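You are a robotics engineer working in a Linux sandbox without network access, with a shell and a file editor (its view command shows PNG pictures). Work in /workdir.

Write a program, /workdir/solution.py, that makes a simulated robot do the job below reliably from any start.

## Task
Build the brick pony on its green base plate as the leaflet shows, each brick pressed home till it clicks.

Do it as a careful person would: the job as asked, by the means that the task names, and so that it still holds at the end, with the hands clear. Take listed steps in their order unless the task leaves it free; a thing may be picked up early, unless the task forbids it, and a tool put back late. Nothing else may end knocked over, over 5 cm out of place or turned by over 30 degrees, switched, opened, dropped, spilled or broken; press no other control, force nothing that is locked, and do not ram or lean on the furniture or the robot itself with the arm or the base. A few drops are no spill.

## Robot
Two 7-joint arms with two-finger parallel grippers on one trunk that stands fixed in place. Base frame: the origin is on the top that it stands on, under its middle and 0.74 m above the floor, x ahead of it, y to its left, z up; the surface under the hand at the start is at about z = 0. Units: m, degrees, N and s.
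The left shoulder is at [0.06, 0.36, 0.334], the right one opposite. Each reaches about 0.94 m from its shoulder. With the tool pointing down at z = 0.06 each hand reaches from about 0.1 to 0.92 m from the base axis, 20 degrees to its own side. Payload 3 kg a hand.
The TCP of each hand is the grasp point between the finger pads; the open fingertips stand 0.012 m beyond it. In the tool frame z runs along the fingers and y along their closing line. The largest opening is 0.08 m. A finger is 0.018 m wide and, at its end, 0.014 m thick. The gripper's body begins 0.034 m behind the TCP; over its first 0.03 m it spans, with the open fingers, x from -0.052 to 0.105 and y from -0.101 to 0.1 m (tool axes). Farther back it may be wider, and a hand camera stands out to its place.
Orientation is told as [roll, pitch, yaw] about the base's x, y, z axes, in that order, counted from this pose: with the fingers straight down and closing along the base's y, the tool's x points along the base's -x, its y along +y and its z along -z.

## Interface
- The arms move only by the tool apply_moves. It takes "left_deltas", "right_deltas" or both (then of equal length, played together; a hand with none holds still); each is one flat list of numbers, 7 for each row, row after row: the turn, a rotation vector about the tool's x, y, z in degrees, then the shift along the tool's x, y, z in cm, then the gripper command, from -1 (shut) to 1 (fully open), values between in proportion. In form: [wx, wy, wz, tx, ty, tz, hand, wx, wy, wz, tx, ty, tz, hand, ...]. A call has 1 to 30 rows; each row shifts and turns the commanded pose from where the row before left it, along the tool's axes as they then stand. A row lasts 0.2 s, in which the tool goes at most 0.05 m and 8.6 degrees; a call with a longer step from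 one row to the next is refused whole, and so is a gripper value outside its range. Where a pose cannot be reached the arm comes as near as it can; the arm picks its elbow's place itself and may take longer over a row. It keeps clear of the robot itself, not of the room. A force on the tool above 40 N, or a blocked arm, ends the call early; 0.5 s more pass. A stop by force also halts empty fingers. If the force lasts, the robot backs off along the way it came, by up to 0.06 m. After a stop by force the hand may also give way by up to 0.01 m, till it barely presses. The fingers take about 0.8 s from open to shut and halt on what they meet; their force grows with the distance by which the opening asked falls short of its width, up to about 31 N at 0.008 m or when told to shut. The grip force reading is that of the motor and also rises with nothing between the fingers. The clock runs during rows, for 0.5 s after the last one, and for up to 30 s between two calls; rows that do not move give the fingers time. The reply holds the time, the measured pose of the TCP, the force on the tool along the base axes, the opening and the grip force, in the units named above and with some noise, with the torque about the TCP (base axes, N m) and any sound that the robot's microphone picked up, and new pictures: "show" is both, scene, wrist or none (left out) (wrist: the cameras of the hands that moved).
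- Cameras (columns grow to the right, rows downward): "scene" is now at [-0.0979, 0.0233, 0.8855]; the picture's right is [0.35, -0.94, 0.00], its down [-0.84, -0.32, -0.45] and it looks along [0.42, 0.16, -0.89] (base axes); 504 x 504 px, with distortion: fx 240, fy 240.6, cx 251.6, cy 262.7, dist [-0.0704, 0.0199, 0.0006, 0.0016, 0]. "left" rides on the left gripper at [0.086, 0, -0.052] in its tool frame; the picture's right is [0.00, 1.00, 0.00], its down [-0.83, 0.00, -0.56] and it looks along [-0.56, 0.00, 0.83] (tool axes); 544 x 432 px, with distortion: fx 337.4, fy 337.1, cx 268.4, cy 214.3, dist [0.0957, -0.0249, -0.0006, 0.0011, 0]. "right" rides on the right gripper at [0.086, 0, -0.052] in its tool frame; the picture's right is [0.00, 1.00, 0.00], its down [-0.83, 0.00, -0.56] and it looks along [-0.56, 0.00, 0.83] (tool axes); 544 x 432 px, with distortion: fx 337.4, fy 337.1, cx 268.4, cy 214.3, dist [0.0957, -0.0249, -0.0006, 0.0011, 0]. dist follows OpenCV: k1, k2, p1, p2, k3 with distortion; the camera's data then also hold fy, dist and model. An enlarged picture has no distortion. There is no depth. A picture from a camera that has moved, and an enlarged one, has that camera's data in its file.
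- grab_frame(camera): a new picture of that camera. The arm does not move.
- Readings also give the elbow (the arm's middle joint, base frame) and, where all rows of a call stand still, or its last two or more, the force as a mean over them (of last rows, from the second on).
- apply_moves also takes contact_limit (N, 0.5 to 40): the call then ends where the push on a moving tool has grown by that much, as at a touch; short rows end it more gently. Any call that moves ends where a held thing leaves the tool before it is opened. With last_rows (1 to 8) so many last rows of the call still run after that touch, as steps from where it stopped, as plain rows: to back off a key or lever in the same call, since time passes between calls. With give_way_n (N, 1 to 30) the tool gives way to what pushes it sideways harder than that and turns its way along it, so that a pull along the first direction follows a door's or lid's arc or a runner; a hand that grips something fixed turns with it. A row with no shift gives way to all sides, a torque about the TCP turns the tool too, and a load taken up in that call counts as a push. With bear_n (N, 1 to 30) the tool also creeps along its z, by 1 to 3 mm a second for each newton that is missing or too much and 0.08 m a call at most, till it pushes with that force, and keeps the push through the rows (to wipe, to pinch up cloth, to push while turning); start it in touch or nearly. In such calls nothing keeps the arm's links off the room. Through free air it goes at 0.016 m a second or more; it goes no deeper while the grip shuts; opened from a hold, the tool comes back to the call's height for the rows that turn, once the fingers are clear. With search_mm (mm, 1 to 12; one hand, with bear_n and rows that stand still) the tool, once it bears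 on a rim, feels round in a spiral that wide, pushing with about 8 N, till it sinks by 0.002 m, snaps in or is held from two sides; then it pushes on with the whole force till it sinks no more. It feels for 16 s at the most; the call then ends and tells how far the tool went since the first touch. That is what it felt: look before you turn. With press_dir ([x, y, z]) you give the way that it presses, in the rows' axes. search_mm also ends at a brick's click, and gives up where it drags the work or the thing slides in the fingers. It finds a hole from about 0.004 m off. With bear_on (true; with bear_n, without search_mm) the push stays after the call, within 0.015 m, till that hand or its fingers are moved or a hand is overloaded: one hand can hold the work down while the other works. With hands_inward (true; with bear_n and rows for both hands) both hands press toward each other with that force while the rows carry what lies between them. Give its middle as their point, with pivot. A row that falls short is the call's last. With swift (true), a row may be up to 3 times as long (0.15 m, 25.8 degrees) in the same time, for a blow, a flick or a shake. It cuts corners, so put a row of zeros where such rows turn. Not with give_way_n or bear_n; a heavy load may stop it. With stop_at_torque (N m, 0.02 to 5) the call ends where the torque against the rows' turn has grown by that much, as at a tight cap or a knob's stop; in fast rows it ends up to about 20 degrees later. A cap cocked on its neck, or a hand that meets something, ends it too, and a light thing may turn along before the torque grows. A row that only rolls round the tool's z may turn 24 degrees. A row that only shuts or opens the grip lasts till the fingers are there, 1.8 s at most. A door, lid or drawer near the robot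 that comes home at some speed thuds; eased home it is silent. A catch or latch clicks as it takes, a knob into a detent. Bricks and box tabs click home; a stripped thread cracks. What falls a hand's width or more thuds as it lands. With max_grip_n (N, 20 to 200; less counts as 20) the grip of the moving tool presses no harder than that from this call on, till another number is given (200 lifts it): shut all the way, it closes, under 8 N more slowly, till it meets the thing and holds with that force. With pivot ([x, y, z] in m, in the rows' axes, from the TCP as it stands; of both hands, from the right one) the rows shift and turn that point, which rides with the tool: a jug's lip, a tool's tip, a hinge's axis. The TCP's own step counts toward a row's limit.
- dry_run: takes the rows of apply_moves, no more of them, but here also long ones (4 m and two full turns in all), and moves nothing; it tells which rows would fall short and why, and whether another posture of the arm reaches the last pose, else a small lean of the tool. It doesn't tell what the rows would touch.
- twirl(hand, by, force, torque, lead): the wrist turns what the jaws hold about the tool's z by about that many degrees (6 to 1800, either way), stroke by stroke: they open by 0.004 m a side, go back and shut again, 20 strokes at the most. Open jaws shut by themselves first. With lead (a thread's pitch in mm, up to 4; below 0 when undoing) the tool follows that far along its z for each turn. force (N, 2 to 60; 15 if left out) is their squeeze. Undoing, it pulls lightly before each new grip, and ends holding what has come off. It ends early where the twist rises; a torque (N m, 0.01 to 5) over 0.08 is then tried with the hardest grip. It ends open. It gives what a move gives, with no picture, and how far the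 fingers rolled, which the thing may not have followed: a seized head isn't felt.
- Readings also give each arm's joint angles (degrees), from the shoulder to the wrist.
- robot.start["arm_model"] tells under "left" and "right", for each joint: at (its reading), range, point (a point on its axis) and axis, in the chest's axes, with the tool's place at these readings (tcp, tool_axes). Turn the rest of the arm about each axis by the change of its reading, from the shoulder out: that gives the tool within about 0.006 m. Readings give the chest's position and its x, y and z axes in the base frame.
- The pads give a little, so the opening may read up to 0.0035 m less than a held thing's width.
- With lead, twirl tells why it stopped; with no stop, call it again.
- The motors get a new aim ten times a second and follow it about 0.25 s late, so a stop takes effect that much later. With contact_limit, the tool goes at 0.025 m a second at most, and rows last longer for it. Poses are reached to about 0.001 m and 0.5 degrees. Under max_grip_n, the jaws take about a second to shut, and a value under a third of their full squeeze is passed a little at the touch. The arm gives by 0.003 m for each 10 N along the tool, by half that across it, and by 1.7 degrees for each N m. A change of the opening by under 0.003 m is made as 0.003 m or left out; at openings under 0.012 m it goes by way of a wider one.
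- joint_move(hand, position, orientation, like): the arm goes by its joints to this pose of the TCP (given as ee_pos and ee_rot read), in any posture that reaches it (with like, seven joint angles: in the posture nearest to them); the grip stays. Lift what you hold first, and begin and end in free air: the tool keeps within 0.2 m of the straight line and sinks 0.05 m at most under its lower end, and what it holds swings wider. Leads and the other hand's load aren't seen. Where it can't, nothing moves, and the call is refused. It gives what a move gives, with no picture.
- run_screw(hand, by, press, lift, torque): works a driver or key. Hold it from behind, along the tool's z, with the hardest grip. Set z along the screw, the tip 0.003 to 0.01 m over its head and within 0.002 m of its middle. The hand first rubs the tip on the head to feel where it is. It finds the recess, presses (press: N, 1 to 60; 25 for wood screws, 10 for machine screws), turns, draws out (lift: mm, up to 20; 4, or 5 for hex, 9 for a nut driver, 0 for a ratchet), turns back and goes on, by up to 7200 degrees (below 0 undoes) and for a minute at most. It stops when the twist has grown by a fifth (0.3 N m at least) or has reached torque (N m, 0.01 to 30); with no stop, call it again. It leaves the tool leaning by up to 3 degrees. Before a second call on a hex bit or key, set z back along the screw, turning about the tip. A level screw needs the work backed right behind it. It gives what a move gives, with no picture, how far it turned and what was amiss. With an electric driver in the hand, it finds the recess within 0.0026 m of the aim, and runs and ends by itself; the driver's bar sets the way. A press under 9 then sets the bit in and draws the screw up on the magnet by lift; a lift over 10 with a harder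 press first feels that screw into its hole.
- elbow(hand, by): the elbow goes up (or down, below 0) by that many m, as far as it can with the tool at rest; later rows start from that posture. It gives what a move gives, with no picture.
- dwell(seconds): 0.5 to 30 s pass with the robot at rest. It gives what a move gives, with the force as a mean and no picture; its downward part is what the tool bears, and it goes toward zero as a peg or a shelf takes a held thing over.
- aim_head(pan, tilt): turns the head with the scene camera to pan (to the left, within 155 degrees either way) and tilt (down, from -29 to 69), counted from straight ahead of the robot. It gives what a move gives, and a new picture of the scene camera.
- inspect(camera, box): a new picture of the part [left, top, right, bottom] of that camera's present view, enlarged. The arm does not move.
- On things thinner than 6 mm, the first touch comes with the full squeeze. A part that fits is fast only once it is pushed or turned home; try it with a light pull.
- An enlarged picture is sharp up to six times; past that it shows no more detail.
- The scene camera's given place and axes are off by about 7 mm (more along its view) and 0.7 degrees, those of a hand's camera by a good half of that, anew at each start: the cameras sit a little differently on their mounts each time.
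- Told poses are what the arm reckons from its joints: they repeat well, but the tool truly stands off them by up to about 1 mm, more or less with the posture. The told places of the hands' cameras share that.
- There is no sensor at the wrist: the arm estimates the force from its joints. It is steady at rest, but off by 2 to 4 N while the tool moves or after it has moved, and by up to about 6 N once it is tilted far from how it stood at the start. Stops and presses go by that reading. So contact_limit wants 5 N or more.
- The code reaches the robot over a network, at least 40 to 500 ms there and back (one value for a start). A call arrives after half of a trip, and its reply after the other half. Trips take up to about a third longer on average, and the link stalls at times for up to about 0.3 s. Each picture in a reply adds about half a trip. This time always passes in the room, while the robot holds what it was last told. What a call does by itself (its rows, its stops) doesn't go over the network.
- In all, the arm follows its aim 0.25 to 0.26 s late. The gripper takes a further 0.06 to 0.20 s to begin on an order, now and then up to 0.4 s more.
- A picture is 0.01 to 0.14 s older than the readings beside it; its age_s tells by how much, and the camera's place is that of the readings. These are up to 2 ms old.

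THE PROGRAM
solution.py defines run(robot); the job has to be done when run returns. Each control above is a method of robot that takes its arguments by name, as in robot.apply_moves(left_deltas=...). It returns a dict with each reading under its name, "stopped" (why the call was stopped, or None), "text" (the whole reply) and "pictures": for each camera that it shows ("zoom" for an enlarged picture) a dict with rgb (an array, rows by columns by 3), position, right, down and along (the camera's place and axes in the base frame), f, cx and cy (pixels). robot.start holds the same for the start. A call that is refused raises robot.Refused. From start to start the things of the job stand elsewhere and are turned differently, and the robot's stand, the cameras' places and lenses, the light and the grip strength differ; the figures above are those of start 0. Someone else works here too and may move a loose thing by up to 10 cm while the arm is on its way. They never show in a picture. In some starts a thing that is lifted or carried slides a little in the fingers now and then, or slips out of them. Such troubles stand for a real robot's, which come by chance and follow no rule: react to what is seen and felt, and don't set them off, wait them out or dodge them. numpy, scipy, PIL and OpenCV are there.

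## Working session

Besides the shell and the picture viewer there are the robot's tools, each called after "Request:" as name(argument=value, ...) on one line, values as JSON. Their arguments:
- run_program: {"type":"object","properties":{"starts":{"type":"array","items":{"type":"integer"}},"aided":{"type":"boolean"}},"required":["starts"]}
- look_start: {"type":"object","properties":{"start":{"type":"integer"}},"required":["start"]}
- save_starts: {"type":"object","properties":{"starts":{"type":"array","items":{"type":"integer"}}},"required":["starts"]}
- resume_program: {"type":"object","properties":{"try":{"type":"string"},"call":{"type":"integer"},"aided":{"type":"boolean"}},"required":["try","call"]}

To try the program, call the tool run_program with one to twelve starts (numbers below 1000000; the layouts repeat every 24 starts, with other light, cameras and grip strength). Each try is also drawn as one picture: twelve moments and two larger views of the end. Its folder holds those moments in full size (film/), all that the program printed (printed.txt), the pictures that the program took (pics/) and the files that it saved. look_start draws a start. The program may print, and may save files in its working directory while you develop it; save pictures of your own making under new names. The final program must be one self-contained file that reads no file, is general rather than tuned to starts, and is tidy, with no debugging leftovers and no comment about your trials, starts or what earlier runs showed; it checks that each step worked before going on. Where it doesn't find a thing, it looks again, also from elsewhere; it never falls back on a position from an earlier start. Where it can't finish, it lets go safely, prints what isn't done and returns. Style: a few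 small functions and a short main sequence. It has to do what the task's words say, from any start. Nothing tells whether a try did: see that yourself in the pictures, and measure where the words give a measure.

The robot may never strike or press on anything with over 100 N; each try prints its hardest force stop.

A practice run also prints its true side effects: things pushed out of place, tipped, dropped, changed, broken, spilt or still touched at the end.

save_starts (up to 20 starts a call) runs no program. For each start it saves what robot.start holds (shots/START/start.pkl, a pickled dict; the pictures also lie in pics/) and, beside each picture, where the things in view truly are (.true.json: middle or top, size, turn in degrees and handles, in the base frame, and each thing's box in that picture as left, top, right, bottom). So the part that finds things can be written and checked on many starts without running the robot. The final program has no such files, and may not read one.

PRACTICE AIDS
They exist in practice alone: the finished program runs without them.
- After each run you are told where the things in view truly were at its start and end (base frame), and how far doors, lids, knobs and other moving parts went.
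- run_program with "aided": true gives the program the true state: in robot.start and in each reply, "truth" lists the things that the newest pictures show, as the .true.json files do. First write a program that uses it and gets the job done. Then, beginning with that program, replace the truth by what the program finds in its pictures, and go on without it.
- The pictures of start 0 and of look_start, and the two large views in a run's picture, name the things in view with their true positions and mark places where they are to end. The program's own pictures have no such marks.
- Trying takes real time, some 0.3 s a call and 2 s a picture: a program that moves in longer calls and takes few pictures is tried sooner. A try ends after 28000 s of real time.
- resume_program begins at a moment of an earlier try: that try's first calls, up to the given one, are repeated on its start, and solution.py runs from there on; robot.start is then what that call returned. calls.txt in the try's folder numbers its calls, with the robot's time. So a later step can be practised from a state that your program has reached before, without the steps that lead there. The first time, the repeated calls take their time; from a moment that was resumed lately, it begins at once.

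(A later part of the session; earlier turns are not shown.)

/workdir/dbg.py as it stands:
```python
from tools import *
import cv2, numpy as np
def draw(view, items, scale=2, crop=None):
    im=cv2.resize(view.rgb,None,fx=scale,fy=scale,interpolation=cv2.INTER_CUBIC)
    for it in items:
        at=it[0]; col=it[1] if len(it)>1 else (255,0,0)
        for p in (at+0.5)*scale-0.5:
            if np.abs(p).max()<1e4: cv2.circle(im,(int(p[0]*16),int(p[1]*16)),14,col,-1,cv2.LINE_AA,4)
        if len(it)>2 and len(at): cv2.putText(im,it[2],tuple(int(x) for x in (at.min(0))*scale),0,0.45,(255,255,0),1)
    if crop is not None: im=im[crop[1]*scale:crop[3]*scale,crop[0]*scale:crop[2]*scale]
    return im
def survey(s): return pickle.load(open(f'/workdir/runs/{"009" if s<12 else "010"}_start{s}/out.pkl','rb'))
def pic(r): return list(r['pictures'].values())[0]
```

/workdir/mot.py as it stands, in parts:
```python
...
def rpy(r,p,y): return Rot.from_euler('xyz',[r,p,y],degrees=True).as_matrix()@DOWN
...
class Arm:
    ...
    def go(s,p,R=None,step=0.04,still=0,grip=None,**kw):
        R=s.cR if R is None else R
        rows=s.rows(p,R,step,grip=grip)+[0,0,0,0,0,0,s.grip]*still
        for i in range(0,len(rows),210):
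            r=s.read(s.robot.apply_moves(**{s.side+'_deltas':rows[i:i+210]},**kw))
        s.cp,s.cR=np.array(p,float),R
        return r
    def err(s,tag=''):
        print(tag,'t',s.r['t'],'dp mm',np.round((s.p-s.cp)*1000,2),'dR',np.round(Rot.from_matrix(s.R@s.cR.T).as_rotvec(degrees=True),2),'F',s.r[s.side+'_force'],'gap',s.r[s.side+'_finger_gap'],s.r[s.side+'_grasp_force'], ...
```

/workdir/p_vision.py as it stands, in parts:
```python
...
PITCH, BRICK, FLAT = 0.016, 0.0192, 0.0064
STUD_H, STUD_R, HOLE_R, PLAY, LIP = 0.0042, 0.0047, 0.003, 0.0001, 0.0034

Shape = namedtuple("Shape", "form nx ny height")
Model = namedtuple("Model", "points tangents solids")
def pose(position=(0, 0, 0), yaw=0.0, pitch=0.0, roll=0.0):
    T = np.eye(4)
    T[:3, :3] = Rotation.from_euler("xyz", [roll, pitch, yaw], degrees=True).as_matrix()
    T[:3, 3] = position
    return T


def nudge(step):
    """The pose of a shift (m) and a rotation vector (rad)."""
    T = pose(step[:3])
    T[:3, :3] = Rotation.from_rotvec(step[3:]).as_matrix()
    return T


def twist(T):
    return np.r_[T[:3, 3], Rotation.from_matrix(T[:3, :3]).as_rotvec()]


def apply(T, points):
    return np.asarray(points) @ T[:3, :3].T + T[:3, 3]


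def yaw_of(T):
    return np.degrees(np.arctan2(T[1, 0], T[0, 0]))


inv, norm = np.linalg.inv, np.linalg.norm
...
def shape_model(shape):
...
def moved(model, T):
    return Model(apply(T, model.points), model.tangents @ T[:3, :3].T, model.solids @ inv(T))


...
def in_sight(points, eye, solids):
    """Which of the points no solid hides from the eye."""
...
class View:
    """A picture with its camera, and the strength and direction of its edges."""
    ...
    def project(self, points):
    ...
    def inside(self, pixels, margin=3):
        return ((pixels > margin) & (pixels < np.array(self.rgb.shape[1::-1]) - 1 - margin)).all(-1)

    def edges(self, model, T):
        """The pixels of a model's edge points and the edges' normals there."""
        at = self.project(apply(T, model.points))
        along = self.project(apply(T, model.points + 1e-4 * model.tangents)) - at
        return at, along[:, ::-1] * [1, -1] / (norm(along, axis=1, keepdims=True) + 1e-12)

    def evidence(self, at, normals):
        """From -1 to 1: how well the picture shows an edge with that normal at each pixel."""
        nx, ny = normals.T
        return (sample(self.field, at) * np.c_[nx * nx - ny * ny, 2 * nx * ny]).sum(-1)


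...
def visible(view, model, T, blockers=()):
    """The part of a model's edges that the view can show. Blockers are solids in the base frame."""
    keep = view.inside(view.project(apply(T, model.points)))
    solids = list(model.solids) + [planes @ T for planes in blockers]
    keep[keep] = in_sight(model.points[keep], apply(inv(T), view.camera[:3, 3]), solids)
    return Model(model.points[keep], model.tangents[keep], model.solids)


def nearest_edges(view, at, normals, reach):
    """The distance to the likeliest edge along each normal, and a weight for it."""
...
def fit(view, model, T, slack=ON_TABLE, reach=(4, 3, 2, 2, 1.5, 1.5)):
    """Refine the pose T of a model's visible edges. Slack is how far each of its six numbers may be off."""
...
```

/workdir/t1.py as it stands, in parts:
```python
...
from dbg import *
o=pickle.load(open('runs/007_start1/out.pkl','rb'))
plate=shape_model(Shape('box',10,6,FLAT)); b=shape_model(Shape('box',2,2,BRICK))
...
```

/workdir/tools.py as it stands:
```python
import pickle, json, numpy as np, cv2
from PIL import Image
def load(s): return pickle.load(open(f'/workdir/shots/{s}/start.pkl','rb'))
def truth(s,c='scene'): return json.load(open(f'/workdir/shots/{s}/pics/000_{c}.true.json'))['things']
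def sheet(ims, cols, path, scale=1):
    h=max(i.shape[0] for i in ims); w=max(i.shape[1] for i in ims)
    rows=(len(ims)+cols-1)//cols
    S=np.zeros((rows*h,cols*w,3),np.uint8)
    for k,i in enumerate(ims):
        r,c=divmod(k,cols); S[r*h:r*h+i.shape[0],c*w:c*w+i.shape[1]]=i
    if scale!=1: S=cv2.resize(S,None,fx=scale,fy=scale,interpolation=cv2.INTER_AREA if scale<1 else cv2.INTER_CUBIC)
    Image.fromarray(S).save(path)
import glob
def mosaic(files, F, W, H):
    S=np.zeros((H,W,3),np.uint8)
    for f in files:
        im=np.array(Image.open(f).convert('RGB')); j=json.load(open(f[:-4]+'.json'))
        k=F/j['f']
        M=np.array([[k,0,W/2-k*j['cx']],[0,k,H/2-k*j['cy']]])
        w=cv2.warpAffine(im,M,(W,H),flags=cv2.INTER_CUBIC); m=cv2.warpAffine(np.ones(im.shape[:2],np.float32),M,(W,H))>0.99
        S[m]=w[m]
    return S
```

View /workdir/v/a.png

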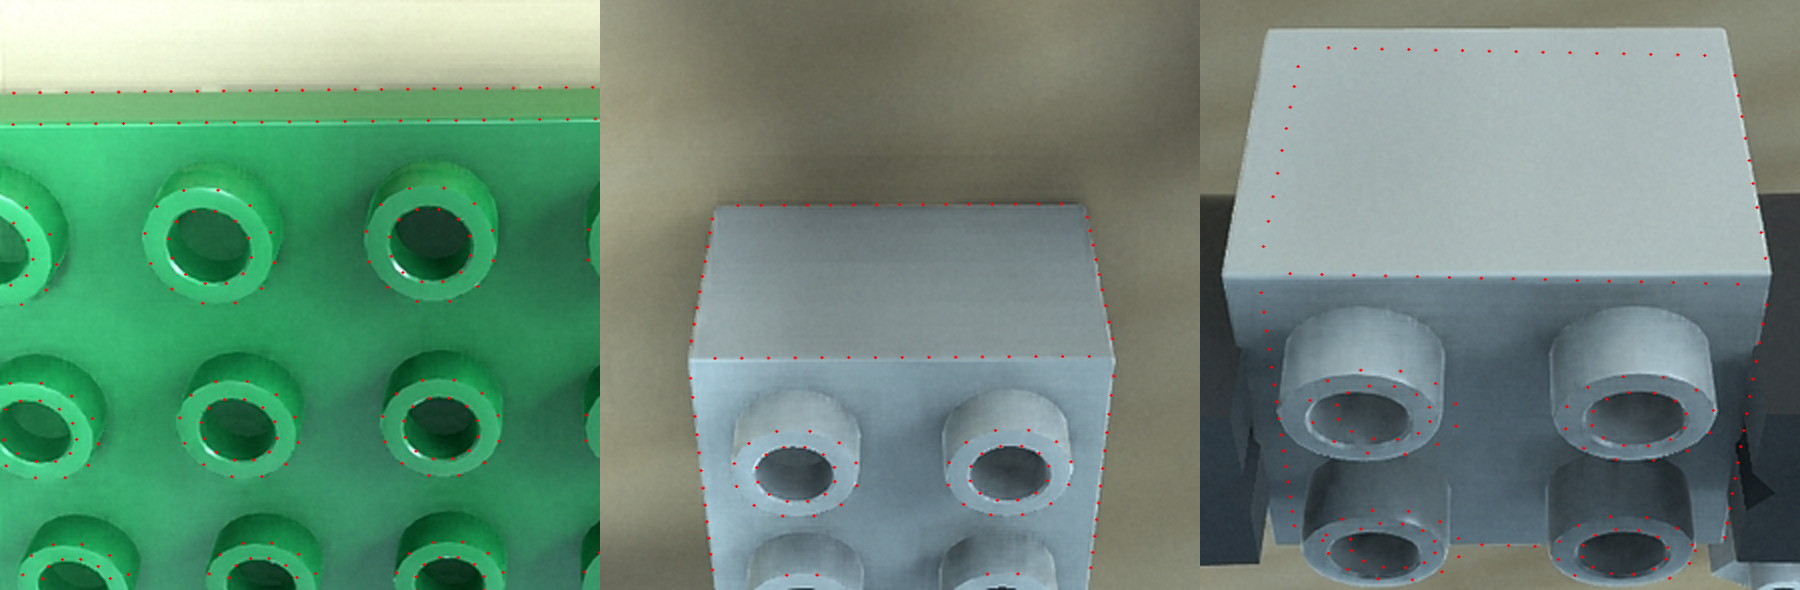

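```bash
cd /workdir; cat > t2.py <<'EOF'
import p_vision as V
from p_vision import *
from dbg import *
np.set_printoptions(suppress=True,linewidth=150)
o=pickle.load(open('runs/007_start1/out.pkl','rb'))
FREE=np.ones(6)
# fit dimensions jointly with pose
def dims(v,shape,T):
    names=['STUD_H','STUD_R','HOLE_R','PLAY']; x0=np.array([getattr(V,n) for n in names]+[shape.height])
    def mk(x):
        for n,a in zip(names,x): setattr(V,n,a)
        seg=V.segment
        V.segment=lambda a,b,spacing=0: (lambda a,b:(a+np.linspace(.05,.95,20)[:,None]*(b-a),np.tile((b-a)/norm(b-a),(20,1))))(np.array(a,float),np.array(b,float))
        m=shape_model(shape._replace(height=x[4])); V.segment=seg; return m
    m=mk(x0); keep=v.inside(v.project(apply(T,m.points)))&in_sight(m.points,apply(inv(T),v.camera[:3,3]),m.solids)
    p=np.r_[np.zeros(6),x0]
    for it in range(5):
        m=mk(p[6:]); at,n=v.edges(Model(m.points[keep],m.tangents[keep],None),T@nudge(p[:6])); miss,w=nearest_edges(v,at,n,2.5); tgt=at+n*miss[:,None]
        p=least_squares(lambda p:((v.project(apply(T@nudge(p[:6]),mk(p[6:]).points[keep]))-tgt)*n).sum(1)*w,p,loss='cauchy',f_scale=0.4,x_scale=1e-3,diff_step=None).x
    mk(x0); return p[6:]*1000,np.median(abs(miss))
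PL=Shape('box',10,6,FLAT); plate=shape_model(PL); B=Shape('box',2,2,BRICK); b=shape_model(B)
data=[]
for i in range(8):
    v=View(pic(o[i])); T=pose((.304,.0824,0.0026),78.2)
    for k in range(2): T=fit(v,visible(v,plate,T),T,FREE)
    print(i,*dims(v,PL,T))
    if i<6: data.append((pose(o[i]['left_ee_pos'],*o[i]['left_ee_rot'][::-1])@np.diag([-1.,1,-1,1]),v.camera,inv(v.camera)@T))
for i,T in ((8,pose((.2258,-.0638,0.0026),-22)),(9,pose((.2258,-.0638,0.0026),-22)),(13,pose((.2258,-.0638,0.0652),-22))):
    v=View(pic(o[i]))
    for k in range(2): T=fit(v,visible(v,b,T),T,FREE,(8,6,4,3,3,2))
    print(i,T[:3,3]*1000,*dims(v,B,T))
for tool,cam,_ in data: print(np.round(twist(inv(tool)@cam)*[1000,1000,1000,57.3,57.3,57.3],2))
def res(x):
    P=pose((.304,.082,0),78)@nudge(x[6:]); return np.concatenate([twist(inv(P)@cam@nudge(x[:6])@seen)*[1e3,1e3,1e3,100,100,100] for _,cam,seen in data])
r=least_squares(res,np.zeros(12),x_scale=1e-3); print(np.round(r.x*([1e3]*3+[57.3]*3+[1e3]*3+[57.3]*3),2)); print(np.round(r.fun.reshape(-1,6),2))
print('sd',np.round(np.sqrt(np.diag(inv(r.jac.T@r.jac)))*0.15*([1e3]*3+[57.3]*3+[1e3]*3+[57.3]*3),2))
EOF
python3 t2.py
```

```text
0 [4.00319694 4.64959363 2.77889008 0.4261419  6.61377478] 0.1653634011745453
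1 [4.09626427 4.65527927 2.79196922 0.45832725 6.93776692] 0.16903269290924072
2 [ 4.24869777  4.67498178  2.78208713  0.28798202 93.55244657] 0.23443220555782318
3 [    4.34296346     4.59588601     2.87895891     0.24993202 26452.53754094] 0.15953230112791061
4 [ 4.17104852  4.64817336  2.79936213  0.39169605 10.28502306] 0.20919635891914368
5 [3.93135406 4.66426041 2.76971596 0.6022606  7.06272682] 0.19261905550956726
6 [3077.57184617    4.63718795    2.86890999 1199.35864614  211.26318076] 0.1533927023410797
7 [3.9093444  4.66449943 2.78349839 0.60951238 7.08067347] 0.17194534838199615
8 [225.95668261 -64.20577495   2.60354405] [ 4.23410786  4.69683352  2.78288146  0.13196957 18.97216918] 0.17129620909690857
9 [225.77050903 -63.73813054   2.60418588] [ 4.2121516   4.62717992  2.86251342  0.1697769  19.09526134] 0.1366652250289917
13 [226.26590853 -63.90226127  65.29605137] [ 4.04385621  4.62075911  2.84252523  0.28465416 19.01618341] 0.27770501375198364
[ 86.3   -0.1  -51.9  -26.75 -26.72  87.09]
[ 86.31   0.45 -52.1  -26.7  -26.78  87.06]
[ 86.22   0.38 -52.   -26.77 -26.78  87.12]
[ 86.04   0.3  -51.9  -26.78 -26.82  87.  ]
[ 86.23  -0.02 -51.8  -26.72 -26.82  86.99]
[ 86.53   0.4  -51.8  -26.83 -26.72  87.06]
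[-0.19 -1.19  2.79 -0.02 -0.1   0.35 -0.02 -0.22 -0.34  0.08 -0.04 -0.13]
[[-0.14  0.03 -0.17 -0.08  0.06 -0.03]
 [ 0.01 -0.12  0.08  0.01  0.04  0.03]
 [-0.04  0.03 -0.    0.1  -0.07  0.01]
 [-0.07 -0.02 -0.01 -0.04  0.    0.04]
 [ 0.02  0.11  0.11 -0.1  -0.01 -0.01]
 [ 0.22 -0.04 -0.01  0.09 -0.03 -0.03]]
sd [0.33 0.28 0.34 0.05 0.12 0.18 0.09 0.09 0.4  0.05 0.05 0.21]
```

```bash
cd /workdir; sed -i 's/= 0.0042, 0.0047, 0.003, 0.0001, 0.0034/= 0.0042, 0.00466, 0.00283, 0.00015, 0.0034/' p_vision.py
cat > exp_common.py <<'EOF'
np.set_printoptions(suppress=True,linewidth=150,precision=2)
DELTA=nudge(np.array([-0.19e-3,-1.19e-3,2.79e-3,*np.radians([-0.02,-0.1,0.35])]))
FREE=np.array([1,1,1,1,1,1.]); D4=np.diag([-1.,1,-1,1])
def look(L):
    r=L.go(L.cp,still=1,show='wrist'); v=View(r['pictures'][L.side]); v.camera=v.camera@DELTA; return v
def tool(L):
    T=np.eye(4); T[:3,:3]=L.R; T[:3,3]=L.p; return T
def mm(T): return np.r_[T[:3,3]*1000,Rotation.from_matrix(T[:3,:3]).as_euler('xyz',degrees=True)]
def track(v,m,T,slack,block=()):
    T=fit(v,visible(v,m,T,block),T,slack,(8,6,4,3)); mv=visible(v,m,T,block); T=fit(v,mv,T,slack); return T,v.evidence(*v.edges(mv,T)).mean()
def pick(L,m,x,y,yaw,tyaw,z=0.018,op=0.4):
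    L.go([L.cp[0],L.cp[1],0.2]); L.go([x,y,0.2],rpy(0,0,tyaw),grip=op); L.go([x,y,0.05]); v=look(L)
    T,e=track(v,m,pose((x,y,0),yaw),np.array([1,1,1e-3,1e-7,1e-7,1])); print('piece',mm(T),e)
    L.go([T[0,3],T[1,3],z+T[2,3]],rpy(0,0,tyaw+yaw_of(T)-yaw),step=0.015,still=1); L.go(L.cp,grip=-1); L.err('grip'); G=inv(tool(L))@T
    L.go(L.cp+[0,0,0.18]); return G
def hover(L,m,G,plate,P,S,off=(0,0,0)):
    H=P@S@pose((0,0,0.025))@inv(G)
    L.go([H[0,3],H[1,3],L.cp[2]],rpy(0,0,yaw_of(H@D4))); L.go(H[:3,3]); v=look(L); t=tool(L)
    B,e=track(v,m,t@G,np.array([3e-3,1e-3,1e-3,.02,.02,.02])); print('held',mm(inv(t@G)@B),e); G=inv(t)@B
    P,e=track(v,plate,P,np.array([1,1,1e-2,1e-2,1e-2,1]),moved(m,B).solids); print('plate',mm(P),e)
    goal=P@S@pose((off[0]/1000,off[1]/1000,0.006),off[2])@inv(G)
    L.go(goal[:3,3],rpy(0,0,yaw_of(goal@D4)),step=0.005,still=1)
    for i in range(3):
        d=goal[:3,3]-L.p
        if norm(d[:2])<0.0002: break
        L.go(L.cp+d*[.8,.8,0],still=1)
    return G,P
def rel(L,G,P,S,tag=''):
    r=L.r; print(tag,mm(inv(P@S)@tool(L)@G),'F',r['left_force'],r['stopped'],[l for l in r['text'].split('\n') if not l.startswith(('t:','left_','right_','chest','head','left joints'))])
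EOF
cat mot.py p_vision.py exp_common.py > solution.py; cat >> solution.py <<'EOF'
def run(robot):
    L=Arm(robot,'left')
    robot.joint_move(hand='right',position=[0.25,-0.72,0.40],orientation=[0,0,-30])
    plate=shape_model(Shape('box',10,6,FLAT)); b=shape_model(Shape('box',2,2,BRICK)); P=pose((.304,.082,0),78.1)
    tests=[((0.226,-0.065,-22),-22,(4,0),(0,0,0)),((0.392,-0.07,-147),-57,(1,0),(0.8,0,0)),((0.316,-0.091,92),2,(-2,0),(0,1.5,0)),((0.367,0.257,109),19,(-4,0),(2.2,0,0))]
    for (x,y,yaw),ty,(c,rw),off in tests:
        print('---',off)
        G=pick(L,b,x,y,ty,ty); S=pose((c*PITCH,rw*PITCH,FLAT),180)
        G,P=hover(L,b,G,plate,P,S,off); rel(L,G,P,S,'above')
        for i in range(16):
            r=L.go(L.cp-[0,0,0.001],still=1); rel(L,G,P,S)
            if 'click' in r['text'] or r['stopped']: break
        L.go(L.cp+[0,0,0.0],grip=0.2,still=3); rel(L,G,P,S,'open')
        L.go(L.cp+[0,0,0.04]); v=look(L); B,e=track(v,b,P@S,FREE); P,e2=track(v,plate,P,FREE,moved(b,B).solids); print('after',mm(inv(P@S)@B),e,mm(P))
EOF
```

```text
(no output)
```

Request:
run_program(starts=[1])

```text
start 1: the program ran to its end; ended at 188 s after 122 calls; force stops 1, the hardest at 47 N; side effects: none; picture: runs/011_start1/film.png
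truly, at the start (base frame, m): green base plate middle [0.304, 0.082, 0.005], turned 78.0 degrees; red round brick middle [0.427, -0.011, 0.012], turned -46.0 degrees; brown two-by-two brick middle [0.115, 0.131, 0.012], turned 125.0 degrees; brown two-by-two brick middle [0.367, 0.257, 0.012], turned 109.0 degrees; white two-by-two brick middle [0.226, -0.065, 0.012], turned -22.0 degrees; white two-by-two brick middle [0.392, -0.07, 0.012], turned -147.0 degrees; white two-by-six brick middle [0.188, -0.213, 0.012], turned 134.0 degrees; white two-by-three brick middle [0.177, 0.222, 0.012], turned -5.0 degrees; blue two-by-two brick middle [0.316, -0.091, 0.012], turned 92.0 degrees; white two-by-two brick middle [0.488, 0.474, 0.012], turned -16.0 degrees; pink two-by-two sloped brick middle [0.173, 0.292, 0.012], turned -25.0 degrees; yellow two-by-two building tile middle [0.422, -0.29, 0.003], turned 141.0 degrees; white two-by-two brick middle [0.284, 0.375, 0.012], turned -35.0 degrees; white two-by-three brick middle [0.497, 0.381, 0.012], turned -157.0 degrees; pink two-by-two sloped brick middle [0.404, 0.34, 0.012], turned 64.0 degrees; white one-by-two brick middle [0.236, 0.268, 0.012], turned 167.0 degrees
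truly, at the end (base frame, m): green base plate middle [0.305, 0.081, 0.005], turned 78.0 degrees; orange round brick middle [0.174, 0.416, 0.012], turned 45.0 degrees; brown two-by-two brick middle [0.115, 0.131, 0.012], turned 125.0 degrees; brown two-by-two brick middle [0.292, 0.017, 0.022], turned -12.0 degrees; white two-by-two brick middle [0.309, 0.095, 0.022], turned 168.0 degrees; white two-by-six brick middle [0.188, -0.213, 0.012], turned 134.0 degrees; white two-by-three brick middle [0.177, 0.222, 0.012], turned -5.0 degrees; blue two-by-two brick middle [0.301, 0.05, 0.022], turned -12.0 degrees; white two-by-two brick middle [0.488, 0.474, 0.012], turned -16.0 degrees; pink two-by-two sloped brick middle [0.173, 0.292, 0.012], turned -25.0 degrees; yellow two-by-two building tile middle [0.422, -0.29, 0.003], turned 141.0 degrees; white two-by-two brick middle [0.284, 0.375, 0.012], turned -35.0 degrees; white two-by-three brick middle [0.497, 0.381, 0.012], turned -157.0 degrees; pink two-by-two sloped brick middle [0.404, 0.34, 0.012], turned 64.0 degrees; white one-by-two brick middle [0.236, 0.268, 0.012], turned 167.0 degrees; white two-by-two sloped brick middle [0.465, -0.214, 0.012], turned -10.0 degrees
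8, 6.5] None ['stops so far: 1, the hardest at 47 N']
open [-0.29  2.25  3.88  0.96  0.46 -0.08] F [2.2, 2.5, -0.6] None ['stops so far: 1, the hardest at 47 N']
after [-1.73 -1.23  0.88 -2.79  2.22 -2.27] 0.17208327969226841 [304.88  81.8   -0.02  -0.01  -0.05  77.99]
--- (2.2, 0, 0)
piece [367.74 257.61  -1.05  -0.    -0.    18.72] 0.8823619505531479
grip t 147.2 dp mm [ 0.66 -0.71 10.65] dR [-0.41 -0.35 -0.12] F [1.1, 3.2, 1.0] gap 0.0304 37.8 None
held [-0.18 -1.07  0.63 -0.19  0.43 -0.31] 0.7971901969367635
plate [304.85  81.9    0.07  -0.04  -0.1   78.03] 0.6438614199408427
above [ 2.28  0.31 18.03  0.67  0.43  0.09] F [2.2, 1.9, 0.5] None ['stops so far: 1, the hardest at 47 N']
 [ 2.28  0.31 16.73  0.67  0.43  0.09] F [2.5, 2.9, 0.6] None ['stops so far: 1, the hardest at 47 N']
 [ 2.24  0.51 15.93  0.67  0.43  0.09] F [2.1, 1.4, 1.0] None ['stops so far: 1, the hardest at 47 N']
 [ 2.28  0.31 14.73  0.67  0.43  0.09] F [1.1, 3.1, 0.7] None ['stops so far: 1, the hardest at 47 N']
 [ 2.4   0.23 13.83  0.67  0.43  0.09] F [1.4, 3.3, 0.1] None ['stops so far: 1, the hardest at 47 N']
 [ 2.48  0.35 12.73  0.67  0.43  0.09] F [0.3, 2.3, -0.2] None ['stops so far: 1, the hardest at 47 N']
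 [ 2.43  0.13 11.63  0.67  0.43  0.09] F [1.8, 2.7, 0.9] None ['stops so far: 1, the hardest at 47 N']
 [ 2.35  0.52 10.53  0.67  0.43  0.09] F [1.8, 2.4, 0.5] None ['stops so far: 1, the hardest at 47 N']
 [2.35 0.52 9.63 0.67 0.43 0.09] F [0.6, 3.6, 0.8] None ['stops so far: 1, the hardest at 47 N']
 [2.37 0.42 8.63 0.67 0.43 0.09] F [1.6, 3.8, 0.8] None ['stops so far: 1, the hardest at 47 N']
 [2.25 0.5  7.53 0.67 0.43 0.09] F [2.8, 2.7, -0.5] None ['stops so far: 1, the hardest at 47 N']
 [2.2  0.28 6.53 0.67 0.43 0.09] F [1.3, 2.6, 0.4] None ['stops so far: 1, the hardest at 47 N']
 [2.28 0.4  5.33 0.67 0.43 0.09] F [1.3, 2.7, 0.9] None ['stops so far: 1, the hardest at 47 N']
 [2.28 0.4  5.43 0.67 0.43 0.09] F [1.3, 2.7, 0.9] None ['stops so far: 1, the hardest at 47 N']
 [2.5  0.34 3.73 0.67 0.43 0.09] F [2.3, 3.6, 1.2] None ['stops so far: 1, the hardest at 47 N']
 [2.43 0.39 3.63 0.57 0.53 0.09] F [2.0, 4.0, 4.5] None ['stops so far: 1, the hardest at 47 N']
 [2.38 0.39 3.63 0.57 0.63 0.09] F [1.4, 4.7, 7.4] None ['stops so far: 1, the hardest at 47 N']
open [2.38 0.42 3.63 0.67 0.43 0.09] F [2.5, 2.6, 0.6] None ['stops so far: 1, the hardest at 47 N']
after [-1.    0.28  2.37 -0.07 -1.98  0.45] 0.23049942599031223 [304.97  81.91   0.18  -0.08  -0.08  78.05]
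```

```bash
cd /workdir; cat $(ls -d runs/* | tail -1)/printed.txt | cut -c1-220
```

```text
--- (0, 0, 0)
piece [225.5  -64.46  -0.13   0.    -0.   -22.32] 0.8433441391623481
grip t 14.3 dp mm [-0.1   0.56  0.13] dR [-0.13 -0.05  0.02] F [1.3, 3.4, 0.3] gap 0.031 37.4 None
held [-0.22  0.21  0.33 -0.19  0.33 -0.14] 0.7062088591827055
plate [304.34  81.67   0.02   0.07   0.43  77.84] 0.46074715031521174
above [-0.33  0.19  5.67 -0.22  0.86  0.19] F [2.3, 4.0, 0.1] None []
 [-0.28  0.4   4.57 -0.22  0.86  0.19] F [1.3, 2.6, 0.5] None []
 [-0.38  0.38  3.77 -0.22  0.86  0.19] F [1.6, 3.1, 0.9] None []
 [-0.38  0.38  3.67 -0.22  0.86  0.09] F [1.2, 3.2, 2.8] None []
 [-0.39  0.39  3.27 -0.22  0.86  0.09] F [0.3, 3.7, 5.3] None []
 [-0.41  0.48  3.17 -0.22  0.86  0.09] F [-0.7, 4.1, 9.1] None []
 [-0.41  0.48  3.07 -0.22  0.86  0.09] F [-0.9, 4.3, 9.8] None []
 [-0.48  0.27  1.27 -0.22  0.86  0.09] F [0.1, 3.9, 7.9] None []
 [-0.4   0.52  0.47 -0.12  0.76  0.09] F [1.5, 1.9, 7.3] None ['heard: click']
open [-0.25  0.15  0.47 -0.12  0.86 -0.01] F [1.2, 3.2, 1.0] None []
after [-0.72 -0.06  0.91 -0.11 -0.16  0.07] 0.8517523587057324 [304.93  81.5   -0.29   0.03   0.05  77.97]
--- (0.8, 0, 0)
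piece [392.35 -70.14  -0.25  -0.    -0.   -56.81] 0.8579380985037993
grip t 51.9 dp mm [-0.55  0.14 -0.55] dR [0.03 0.14 0.11] F [3.0, 2.6, -0.1] gap 0.031 38.3 None
held [-0.06 -0.5   0.37 -0.11  0.33  0.15] 0.692136401622548
plate [304.98  81.72  -0.01   0.02   0.1   78.02] 0.5847248376185581
above [0.94 0.11 5.86 0.01 0.33 0.02] F [0.7, 2.7, 0.8] None []
 [0.82 0.19 4.56 0.01 0.33 0.02] F [0.8, 3.9, -0.7] None []
 [ 0.92  0.18  4.46 -0.09  0.33  0.02] F [0.5, 4.2, 3.1] None []
 [ 0.89  0.18  4.46 -0.09  0.43  0.02] F [0.1, 4.4, 6.3] None []
 [ 0.96  0.2   4.46 -0.09  0.53  0.02] F [-0.3, 5.5, 10.2] None []
 [1.03 0.25 4.46 0.01 0.63 0.12] F [-0.5, 5.4, 11.6] None []
 [1.13 0.27 4.46 0.01 0.63 0.02] F [-0.7, 5.9, 17.2] None []
 [0.99 0.45 4.46 0.01 0.63 0.02] F [-2.2, 7.9, 21.4] None []
 [1.03 0.55 4.46 0.01 0.43 0.02] F [-2.2, 2.5, 23.7] None []
 [ 1.18  0.63  4.36  0.21  0.23 -0.08] F [-3.5, 6.7, 24.7] None []
 [ 1.19  0.75  4.36  0.31  0.13 -0.08] F [-1.7, 6.2, 26.7] None []
 [ 1.19  0.75  4.36  0.31  0.13 -0.08] F [-3.4, 9.2, 33.0] None []
 [ 1.32  0.8   4.36  0.41  0.03 -0.18] F [-2.7, 6.3, 37.3] None []
 [ 1.46  0.6   4.26  0.31  0.03 -0.18] F [2.1, 4.2, 1.3] stopped in row 2 (left hand): the force on the tool passed its limit at 47 N (the readings are from after the stop); the commanded pose is now the measured one ['s
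open [ 1.44  0.7   4.26  0.31  0.03 -0.18] F [1.8, 2.7, -1.3] None ['stops so far: 1, the hardest at 47 N']
after [-4.51  0.1   5.19 -1.67  0.72 -0.63] 0.32991216843221705 [305.12  81.75  -0.08   0.03   0.02  78.  ]
--- (0, 1.5, 0)
piece [316.26 -90.41  -1.07  -0.    -0.     1.98] 0.902079942909497
grip t 96.1 dp mm [-0.86 -0.59 12.37] dR [-0.59 -0.22 -0.18] F [2.7, 3.4, 0.4] gap 0.0304 38.0 None
held [-0.64 -0.68  0.69  0.09  0.7  -0.3 ] 0.797413027653974
plate [304.88  81.78  -0.04  -0.03  -0.04  77.98] 0.7586731406031452
above [-0.1   2.3  17.88  0.96  0.46 -0.08] F [2.3, 2.6, 0.1] None ['stops so far: 1, the hardest at 47 N']
 [ 0.02  2.22 16.98  0.96  0.46 -0.18] F [1.5, 1.9, -1.2] None ['stops so far: 1, the hardest at 47 N']
 [ 0.04  2.12 15.88  0.96  0.46 -0.18] F [1.2, 3.0, 0.3] None ['stops so far: 1, the hardest at 47 N']
 [ 0.04  2.12 14.98  0.96  0.46 -0.08] F [2.4, 2.0, 0.9] None ['stops so far: 1, the hardest at 47 N']
 [ 0.02  2.22 13.78  0.96  0.46 -0.08] F [3.5, 2.5, 0.2] None ['stops so far: 1, the hardest at 47 N']
 [-0.1   2.29 12.78  0.96  0.46 -0.08] F [1.7, 2.9, -0.4] None ['stops so far: 1, the hardest at 47 N']
 [ 0.1   2.33 11.58  0.96  0.46 -0.08] F [1.7, 2.3, 0.5] None ['stops so far: 1, the hardest at 47 N']
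 [-0.22  2.37 10.78  0.96  0.46 -0.18] F [0.6, 2.4, -0.8] None ['stops so far: 1, the hardest at 47 N']
 [-0.06  2.09  9.68  0.96  0.46 -0.18] F [0.9, 2.5, -0.6] None ['stops so far: 1, the hardest at 47 N']
 [ 0.06  2.02  8.48  0.96  0.46 -0.18] F [0.7, 2.8, -1.0] None ['stops so far: 1, the hardest at 47 N']
 [-0.1   2.29  7.28  0.96  0.46 -0.08] F [1.5, 3.0, -0.6] None ['stops so far: 1, the hardest at 47 N']
 [ 0.1   2.33  6.58  0.96  0.46 -0.18] F [2.1, 3.3, -1.5] None ['stops so far: 1, the hardest at 47 N']
 [ 0.04  2.11  5.28  0.96  0.46 -0.18] F [1.8, 2.4, 0.0] None ['stops so far: 1, the hardest at 47 N']
 [-0.17  2.17  4.18  0.96  0.46 -0.08] F [2.0, 2.7, -0.7] None ['stops so far: 1, the hardest at 47 N']
 [-0.19  2.21  3.88  0.86  0.46 -0.18] F [3.1, 3.2, 2.2] None ['stops so far: 1, the hardest at 47 N']
 [-0.19  2.21  3.88  0.86  0.46 -0.18] F [2.7, 3.7, 3.2] None ['stops so far: 1, the hardest at 47 N']
 [-0.26  2.26  3.88  0.76  0.56 -0.18] F [2.8, 4.8, 6.5] None ['stops so far: 1, the hardest at 47 N']
open [-0.29  2.25  3.88  0.96  0.46 -0.08] F [2.2, 2.5, -0.6] None ['stops so far: 1, the hardest at 47 N']
after [-1.73 -1.23  0.88 -2.79  2.22 -2.27] 0.17208327969226841 [304.88  81.8   -0.02  -0.01  -0.05  77.99]
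--- (2.2, 0, 0)
piece [367.74 257.61  -1.05  -0.    -0.    18.72] 0.8823619505531479
grip t 147.2 dp mm [ 0.66 -0.71 10.65] dR [-0.41 -0.35 -0.12] F [1.1, 3.2, 1.0] gap 0.0304 37.8 None
held [-0.18 -1.07  0.63 -0.19  0.43 -0.31] 0.7971901969367635
plate [304.85  81.9    0.07  -0.04  -0.1   78.03] 0.6438614199408427
above [ 2.28  0.31 18.03  0.67  0.43  0.09] F [2.2, 1.9, 0.5] None ['stops so far: 1, the hardest at 47 N']
 [ 2.28  0.31 16.73  0.67  0.43  0.09] F [2.5, 2.9, 0.6] None ['stops so far: 1, the hardest at 47 N']
 [ 2.24  0.51 15.93  0.67  0.43  0.09] F [2.1, 1.4, 1.0] None ['stops so far: 1, the hardest at 47 N']
 [ 2.28  0.31 14.73  0.67  0.43  0.09] F [1.1, 3.1, 0.7] None ['stops so far: 1, the hardest at 47 N']
 [ 2.4   0.23 13.83  0.67  0.43  0.09] F [1.4, 3.3, 0.1] None ['stops so far: 1, the hardest at 47 N']
 [ 2.48  0.35 12.73  0.67  0.43  0.09] F [0.3, 2.3, -0.2] None ['stops so far: 1, the hardest at 47 N']
 [ 2.43  0.13 11.63  0.67  0.43  0.09] F [1.8, 2.7, 0.9] None ['stops so far: 1, the hardest at 47 N']
 [ 2.35  0.52 10.53  0.67  0.43  0.09] F [1.8, 2.4, 0.5] None ['stops so far: 1, the hardest at 47 N']
 [2.35 0.52 9.63 0.67 0.43 0.09] F [0.6, 3.6, 0.8] None ['stops so far: 1, the hardest at 47 N']
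 [2.37 0.42 8.63 0.67 0.43 0.09] F [1.6, 3.8, 0.8] None ['stops so far: 1, the hardest at 47 N']
 [2.25 0.5  7.53 0.67 0.43 0.09] F [2.8, 2.7, -0.5] None ['stops so far: 1, the hardest at 47 N']
 [2.2  0.28 6.53 0.67 0.43 0.09] F [1.3, 2.6, 0.4] None ['stops so far: 1, the hardest at 47 N']
 [2.28 0.4  5.33 0.67 0.43 0.09] F [1.3, 2.7, 0.9] None ['stops so far: 1, the hardest at 47 N']
 [2.28 0.4  5.43 0.67 0.43 0.09] F [1.3, 2.7, 0.9] None ['stops so far: 1, the hardest at 47 N']
 [2.5  0.34 3.73 0.67 0.43 0.09] F [2.3, 3.6, 1.2] None ['stops so far: 1, the hardest at 47 N']
 [2.43 0.39 3.63 0.57 0.53 0.09] F [2.0, 4.0, 4.5] None ['stops so far: 1, the hardest at 47 N']
 [2.38 0.39 3.63 0.57 0.63 0.09] F [1.4, 4.7, 7.4] None ['stops so far: 1, the hardest at 47 N']
open [2.38 0.42 3.63 0.67 0.43 0.09] F [2.5, 2.6, 0.6] None ['stops so far: 1, the hardest at 47 N']
after [-1.    0.28  2.37 -0.07 -1.98  0.45] 0.23049942599031223 [304.97  81.91   0.18  -0.08  -0.08  78.05]
```

```bash
cd /workdir
cat mot.py p_vision.py exp_common.py > solution.py; cat >> solution.py <<'EOF'
def run(robot):
    L=Arm(robot,'left')
    robot.joint_move(hand='right',position=[0.25,-0.72,0.40],orientation=[0,0,-30])
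    plate=shape_model(Shape('box',10,6,FLAT)); b=shape_model(Shape('box',2,2,BRICK)); P=pose((.3046,.0818,0),78.0)
    tests=[((0.226,-0.065,-22),-22,(4,0,0),(0,0,0)),((0.392,-0.07,-147),-57,(1,0,0),(1.0,0,0)),((0.316,-0.091,92),2,(-2,0,0),(0,1.6,0)),((0.367,0.257,109),19,(1,0,1),(-1.5,1.5,0)),((0.284,0.375,-35),-35,(1,0,2),(0.8,0.5,2))]
    out=[]
    for (x,y,yaw),ty,(c,rw,lv),off in tests:
        print('---',off)
        G=pick(L,b,x,y,ty,ty); S=pose((c*PITCH,rw*PITCH,FLAT+lv*BRICK),180)
        G,P=hover(L,b,G,plate,P,S,off); rel(L,G,P,S,'above'); out.append(robot.inspect(camera='left',box=[120,190,424,432])); t=L.r['t']
        r=L.go(L.cp,still=2,bear_n=25,search_mm=3); rel(L,G,P,S,'%.1fs'%(r['t']-t)); L.cp,L.cR=L.p.copy(),L.R.copy()
        if lv==2:
            L.go(L.cp+[-0.06,0.04,0.005],step=0.01); L.go(L.cp,rpy(0,0,30)); L.go(L.cp-[0,0,0.005],step=0.003)
        L.go(L.cp,grip=0.2,still=3); rel(L,G,P,S,'open')
        L.go(L.cp+[0,0,0.04]); v=look(L); out.append(L.r); B,e=track(v,b,P@S,FREE); P,e2=track(v,plate,P,FREE,moved(b,B).solids); print('after',mm(inv(P@S)@B),e,mm(P))
    pickle.dump(out,open('out.pkl','wb')); print('.'*1500)
EOF
```

```text
(no output)
```

Request:
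run_program(starts=[1])

```text
start 1: the program crashed; ended at 211 s after 85 calls; force stops 0; side effects: none; picture: runs/012_start1/film.png
truly, at the start (base frame, m): green base plate middle [0.304, 0.082, 0.005], turned 78.0 degrees; red round brick middle [0.427, -0.011, 0.012], turned -46.0 degrees; brown two-by-two brick middle [0.115, 0.131, 0.012], turned 125.0 degrees; brown two-by-two brick middle [0.367, 0.257, 0.012], turned 109.0 degrees; white two-by-two brick middle [0.226, -0.065, 0.012], turned -22.0 degrees; white two-by-two brick middle [0.392, -0.07, 0.012], turned -147.0 degrees; white two-by-six brick middle [0.188, -0.213, 0.012], turned 134.0 degrees; white two-by-three brick middle [0.177, 0.222, 0.012], turned -5.0 degrees; blue two-by-two brick middle [0.316, -0.091, 0.012], turned 92.0 degrees; white two-by-two brick middle [0.488, 0.474, 0.012], turned -16.0 degrees; pink two-by-two sloped brick middle [0.173, 0.292, 0.012], turned -25.0 degrees; yellow two-by-two building tile middle [0.422, -0.29, 0.003], turned 141.0 degrees; white two-by-two brick middle [0.284, 0.375, 0.012], turned -35.0 degrees; white two-by-three brick middle [0.497, 0.381, 0.012], turned -157.0 degrees; pink two-by-two sloped brick middle [0.404, 0.34, 0.012], turned 64.0 degrees; white one-by-two brick middle [0.236, 0.268, 0.012], turned 167.0 degrees
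truly, at the end (base frame, m): green base plate middle [0.294, 0.079, 0.005], turned 84.0 degrees; brown two-by-two brick middle [0.115, 0.131, 0.012], turned 125.0 degrees; brown two-by-two brick middle [0.316, 0.095, 0.046], turned -9.0 degrees; white two-by-two brick middle [0.148, -0.096, 0.012], turned -24.0 degrees; white two-by-two brick middle [0.307, 0.088, 0.022], turned 162.0 degrees; white two-by-six brick middle [0.188, -0.213, 0.012], turned 134.0 degrees; white two-by-two brick middle [0.488, 0.474, 0.012], turned -16.0 degrees; yellow two-by-two building tile middle [0.422, -0.29, 0.003], turned 141.0 degrees; white two-by-two brick middle [0.284, 0.375, 0.012], turned -35.0 degrees; white two-by-three brick middle [0.497, 0.381, 0.012], turned -157.0 degrees; pink two-by-two sloped brick middle [0.404, 0.34, 0.012], turned 64.0 degrees; pink two-by-two building plate middle [0.201, -0.009, 0.005], turned -3.0 degrees
t since the first touch: [-0.0008, -0.0029, -0.0001]']
open [2.13 2.36 4.78 2.91 2.97 0.37] F [1.1, 3.0, 0.9] None []
after [ 1.32 -0.53 -0.35 -2.36 -3.05 -0.35] 0.17632492575875486 [303.81  79.88  -1.32   3.49   0.93  79.43]
--- (-1.5, 1.5, 0)
piece [367.77 257.75  -0.76   0.    -0.    18.69] 0.8426466366802886
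grip t 154.7 dp mm [-3.87  1.85 -3.44] dR [-0.13  0.38  0.71] F [1.3, 3.4, 0.5] gap 0.0311 38.1 None
held [-0.41  0.07  0.34 -0.98  1.3  -0.47] 0.32526283907467357
plate [303.13  79.06  -1.86   3.67   1.09  79.56] 0.2041100099577623
above [-1.6   1.78 10.22  2.32  1.65  0.67] F [-4.8, 3.0, 21.5] None []
17.5s [-0.87  4.14 10.25  2.3   1.78  0.17] F [3.1, 5.7, 7.4] None ['the left tool went since the first touch: [0.0023, -0.0013, 0.0]']
open [-0.96  4.03 10.14  2.3   1.78  0.07] F [1.9, 3.1, -0.9] None []
after [-0.83  0.21 -0.73  2.71  0.3   2.79] 0.11218703181860627 [303.33  78.32  -1.85   4.7    0.84  79.21]
--- (0.8, 0.5, 2)
piece [284.59 376.09   0.01   0.     0.   -38.57] 0.7415107198012018
grip t 202.1 dp mm [   8.11 -102.39  178.09] dR [ -0.28   0.16 -18.83] F [2.7, 2.1, 0.2] gap 0.0 26.1 None
held [-0.31  0.03 -0.   -0.01 -0.01 -0.  ] 0.09282105617129649
Traceback (most recent call last):
  File "solution.py", line 268, in run
    G,P=hover(L,b,G,plate,P,S,off); rel(L,G,P,S,'above'); out.append(robot.inspect(camera='left',box=[120,190,424,432])); t=L.r['t']
        ~~~~~^^^^^^^^^^^^^^^^^^^^^
  File "solution.py", line 249, in hover
    P,e=track(v,plate,P,np.array([1,1,1e-2,1e-2,1e-2,1]),moved(m,B).solids); print('plate',mm(P),e)
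        ~~~~~^^^^^^^^^^^^^^^^^^^^^^^^^^^^^^^^^^^^^^^^^^^^^^^^^^^^^^^^^^^^^^
  File "solution.py", line 239, in track
    T=fit(v,visible(v,m,T,block),T,slack,(8,6,4,3)); mv=visible(v,m,T,block); T=fit(v,mv,T,slack); return T,v.evidence(*v.edges(mv,T)).mean()
                                                                                                            ~~~~~~~~~~^^^^^^^^^^^^^^^^
  File "solution.py", line 183, in evidence
    return (sample(self.field, at) * np.c_[nx * nx - ny * ny, 2 * nx * ny]).sum(-1)
            ~~~~~~^^^^^^^^^^^^^^^^
  File "solution.py", line 188, in sample
    flat = pixels.reshape(-1, pixels.shape[-2], 2)
ValueError: cannot reshape array of size 0 into shape (0,2)
```

```bash
cd /workdir; cat $(ls -d runs/* | tail -1)/printed.txt | grep -v '^\.\.\.' | cut -c1-520
```

```text
--- (0, 0, 0)
piece [226.48 -63.65  -0.3   -0.     0.   -21.6 ] 0.0025857092660812593
grip t 14.4 dp mm [-0.48 -0.05 -0.4 ] dR [-0.19  0.07 -0.2 ] F [0.6, 2.3, 0.9] gap 0.0 29.4 None
held [ 0.91  0.37 -0.14 -0.89 -1.6   0.54] -0.04520669876139959
plate [304.07  81.56  -0.34   0.07   0.01  77.85] 0.7542837227679178
above [ 0.57 -0.44  5.72 -0.72 -1.58 -0.21] F [1.6, 2.5, -0.1] None []
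18.3s [ 3.16  0.   -1.07 -0.42 -1.59 -0.52] F [3.9, 2.7, 4.6] None ['the left tool went since the first touch: [0.0001, -0.0028, 0.0]']
open [ 3.08 -0.18 -0.98 -0.62 -1.58 -0.51] F [1.3, 3.2, 1.0] None []
after [-2.78  1.11  2.51  0.64 -0.11 -1.18] 0.1183713283544321 [304.09  81.06  -0.61   0.06   0.07  78.69]
--- (1.0, 0, 0)
piece [392.27 -70.27  -0.19   0.     0.   -56.77] 0.8449205540248197
grip t 61.6 dp mm [-0.07  0.87 -2.81] dR [-0.17  0.25  0.57] F [1.6, 3.9, 0.9] gap 0.031 37.2 None
held [-0.54  0.3   0.43 -0.13  0.65  0.27] 0.7900778163368098
plate [304.02  80.56  -0.71   0.36   0.66  78.98] 0.12467622836734178
above [0.85 0.75 5.03 0.23 1.31 0.43] F [2.3, 2.4, 5.8] None []
17.4s [ 4.02  0.8   5.39  0.42  1.32 -0.47] F [2.5, 2.0, 5.4] None ['the left tool went since the first touch: [-0.0007, -0.0032, 0.0]']
open [ 3.88  0.95  5.39  0.32  1.32 -0.37] F [1.1, 2.6, 0.3] None []
after [-0.32 -1.52  0.46 -2.44  2.07 -2.31] 0.15158563813356232 [304.05  79.94  -1.63   1.5    1.25  79.4 ]
--- (0, 1.6, 0)
piece [316.26 -90.61  -0.94  -0.     0.     1.9 ] 0.8979834351442317
grip t 107.5 dp mm [ 2.74  1.11 -2.46] dR [-0.1  0.1  0.9] F [1.3, 3.1, -0.6] gap 0.031 38.0 None
held [-1.2   0.93  1.13  0.11  0.49  1.24] 0.8128157871246587
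plate [303.97  79.6   -2.18   2.58   2.4   79.2 ] -0.008600211551849965
above [-0.64  2.38  5.07  2.64  2.53  1.15] F [3.0, 2.4, 3.9] None []
17.8s [2.2  2.44 4.79 3.1  3.07 0.28] F [2.8, 3.8, 6.2] None ['the left tool went since the first touch: [-0.0008, -0.0029, -0.0001]']
open [2.13 2.36 4.78 2.91 2.97 0.37] F [1.1, 3.0, 0.9] None []
after [ 1.32 -0.53 -0.35 -2.36 -3.05 -0.35] 0.17632492575875486 [303.81  79.88  -1.32   3.49   0.93  79.43]
--- (-1.5, 1.5, 0)
piece [367.77 257.75  -0.76   0.    -0.    18.69] 0.8426466366802886
grip t 154.7 dp mm [-3.87  1.85 -3.44] dR [-0.13  0.38  0.71] F [1.3, 3.4, 0.5] gap 0.0311 38.1 None
held [-0.41  0.07  0.34 -0.98  1.3  -0.47] 0.32526283907467357
plate [303.13  79.06  -1.86   3.67   1.09  79.56] 0.2041100099577623
above [-1.6   1.78 10.22  2.32  1.65  0.67] F [-4.8, 3.0, 21.5] None []
17.5s [-0.87  4.14 10.25  2.3   1.78  0.17] F [3.1, 5.7, 7.4] None ['the left tool went since the first touch: [0.0023, -0.0013, 0.0]']
open [-0.96  4.03 10.14  2.3   1.78  0.07] F [1.9, 3.1, -0.9] None []
after [-0.83  0.21 -0.73  2.71  0.3   2.79] 0.11218703181860627 [303.33  78.32  -1.85   4.7    0.84  79.21]
--- (0.8, 0.5, 2)
piece [284.59 376.09   0.01   0.     0.   -38.57] 0.7415107198012018
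grip t 202.1 dp mm [   8.11 -102.39  178.09] dR [ -0.28   0.16 -18.83] F [2.7, 2.1, 0.2] gap 0.0 26.1 None
held [-0.31  0.03 -0.   -0.01 -0.01 -0.  ] 0.09282105617129649
Traceback (most recent call last):
  File "solution.py", line 268, in run
    G,P=hover(L,b,G,plate,P,S,off); rel(L,G,P,S,'above'); out.append(robot.inspect(camera='left',box=[120,190,424,432])); t=L.r['t']
        ~~~~~^^^^^^^^^^^^^^^^^^^^^
  File "solution.py", line 249, in hover
    P,e=track(v,plate,P,np.array([1,1,1e-2,1e-2,1e-2,1]),moved(m,B).solids); print('plate',mm(P),e)
        ~~~~~^^^^^^^^^^^^^^^^^^^^^^^^^^^^^^^^^^^^^^^^^^^^^^^^^^^^^^^^^^^^^^
  File "solution.py", line 239, in track
    T=fit(v,visible(v,m,T,block),T,slack,(8,6,4,3)); mv=visible(v,m,T,block); T=fit(v,mv,T,slack); return T,v.evidence(*v.edges(mv,T)).mean()
                                                                                                            ~~~~~~~~~~^^^^^^^^^^^^^^^^
  File "solution.py", line 183, in evidence
    return (sample(self.field, at) * np.c_[nx * nx - ny * ny, 2 * nx * ny]).sum(-1)
            ~~~~~~^^^^^^^^^^^^^^^^
  File "solution.py", line 188, in sample
    flat = pixels.reshape(-1, pixels.shape[-2], 2)
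ValueError: cannot reshape array of size 0 into shape (0,2)
```

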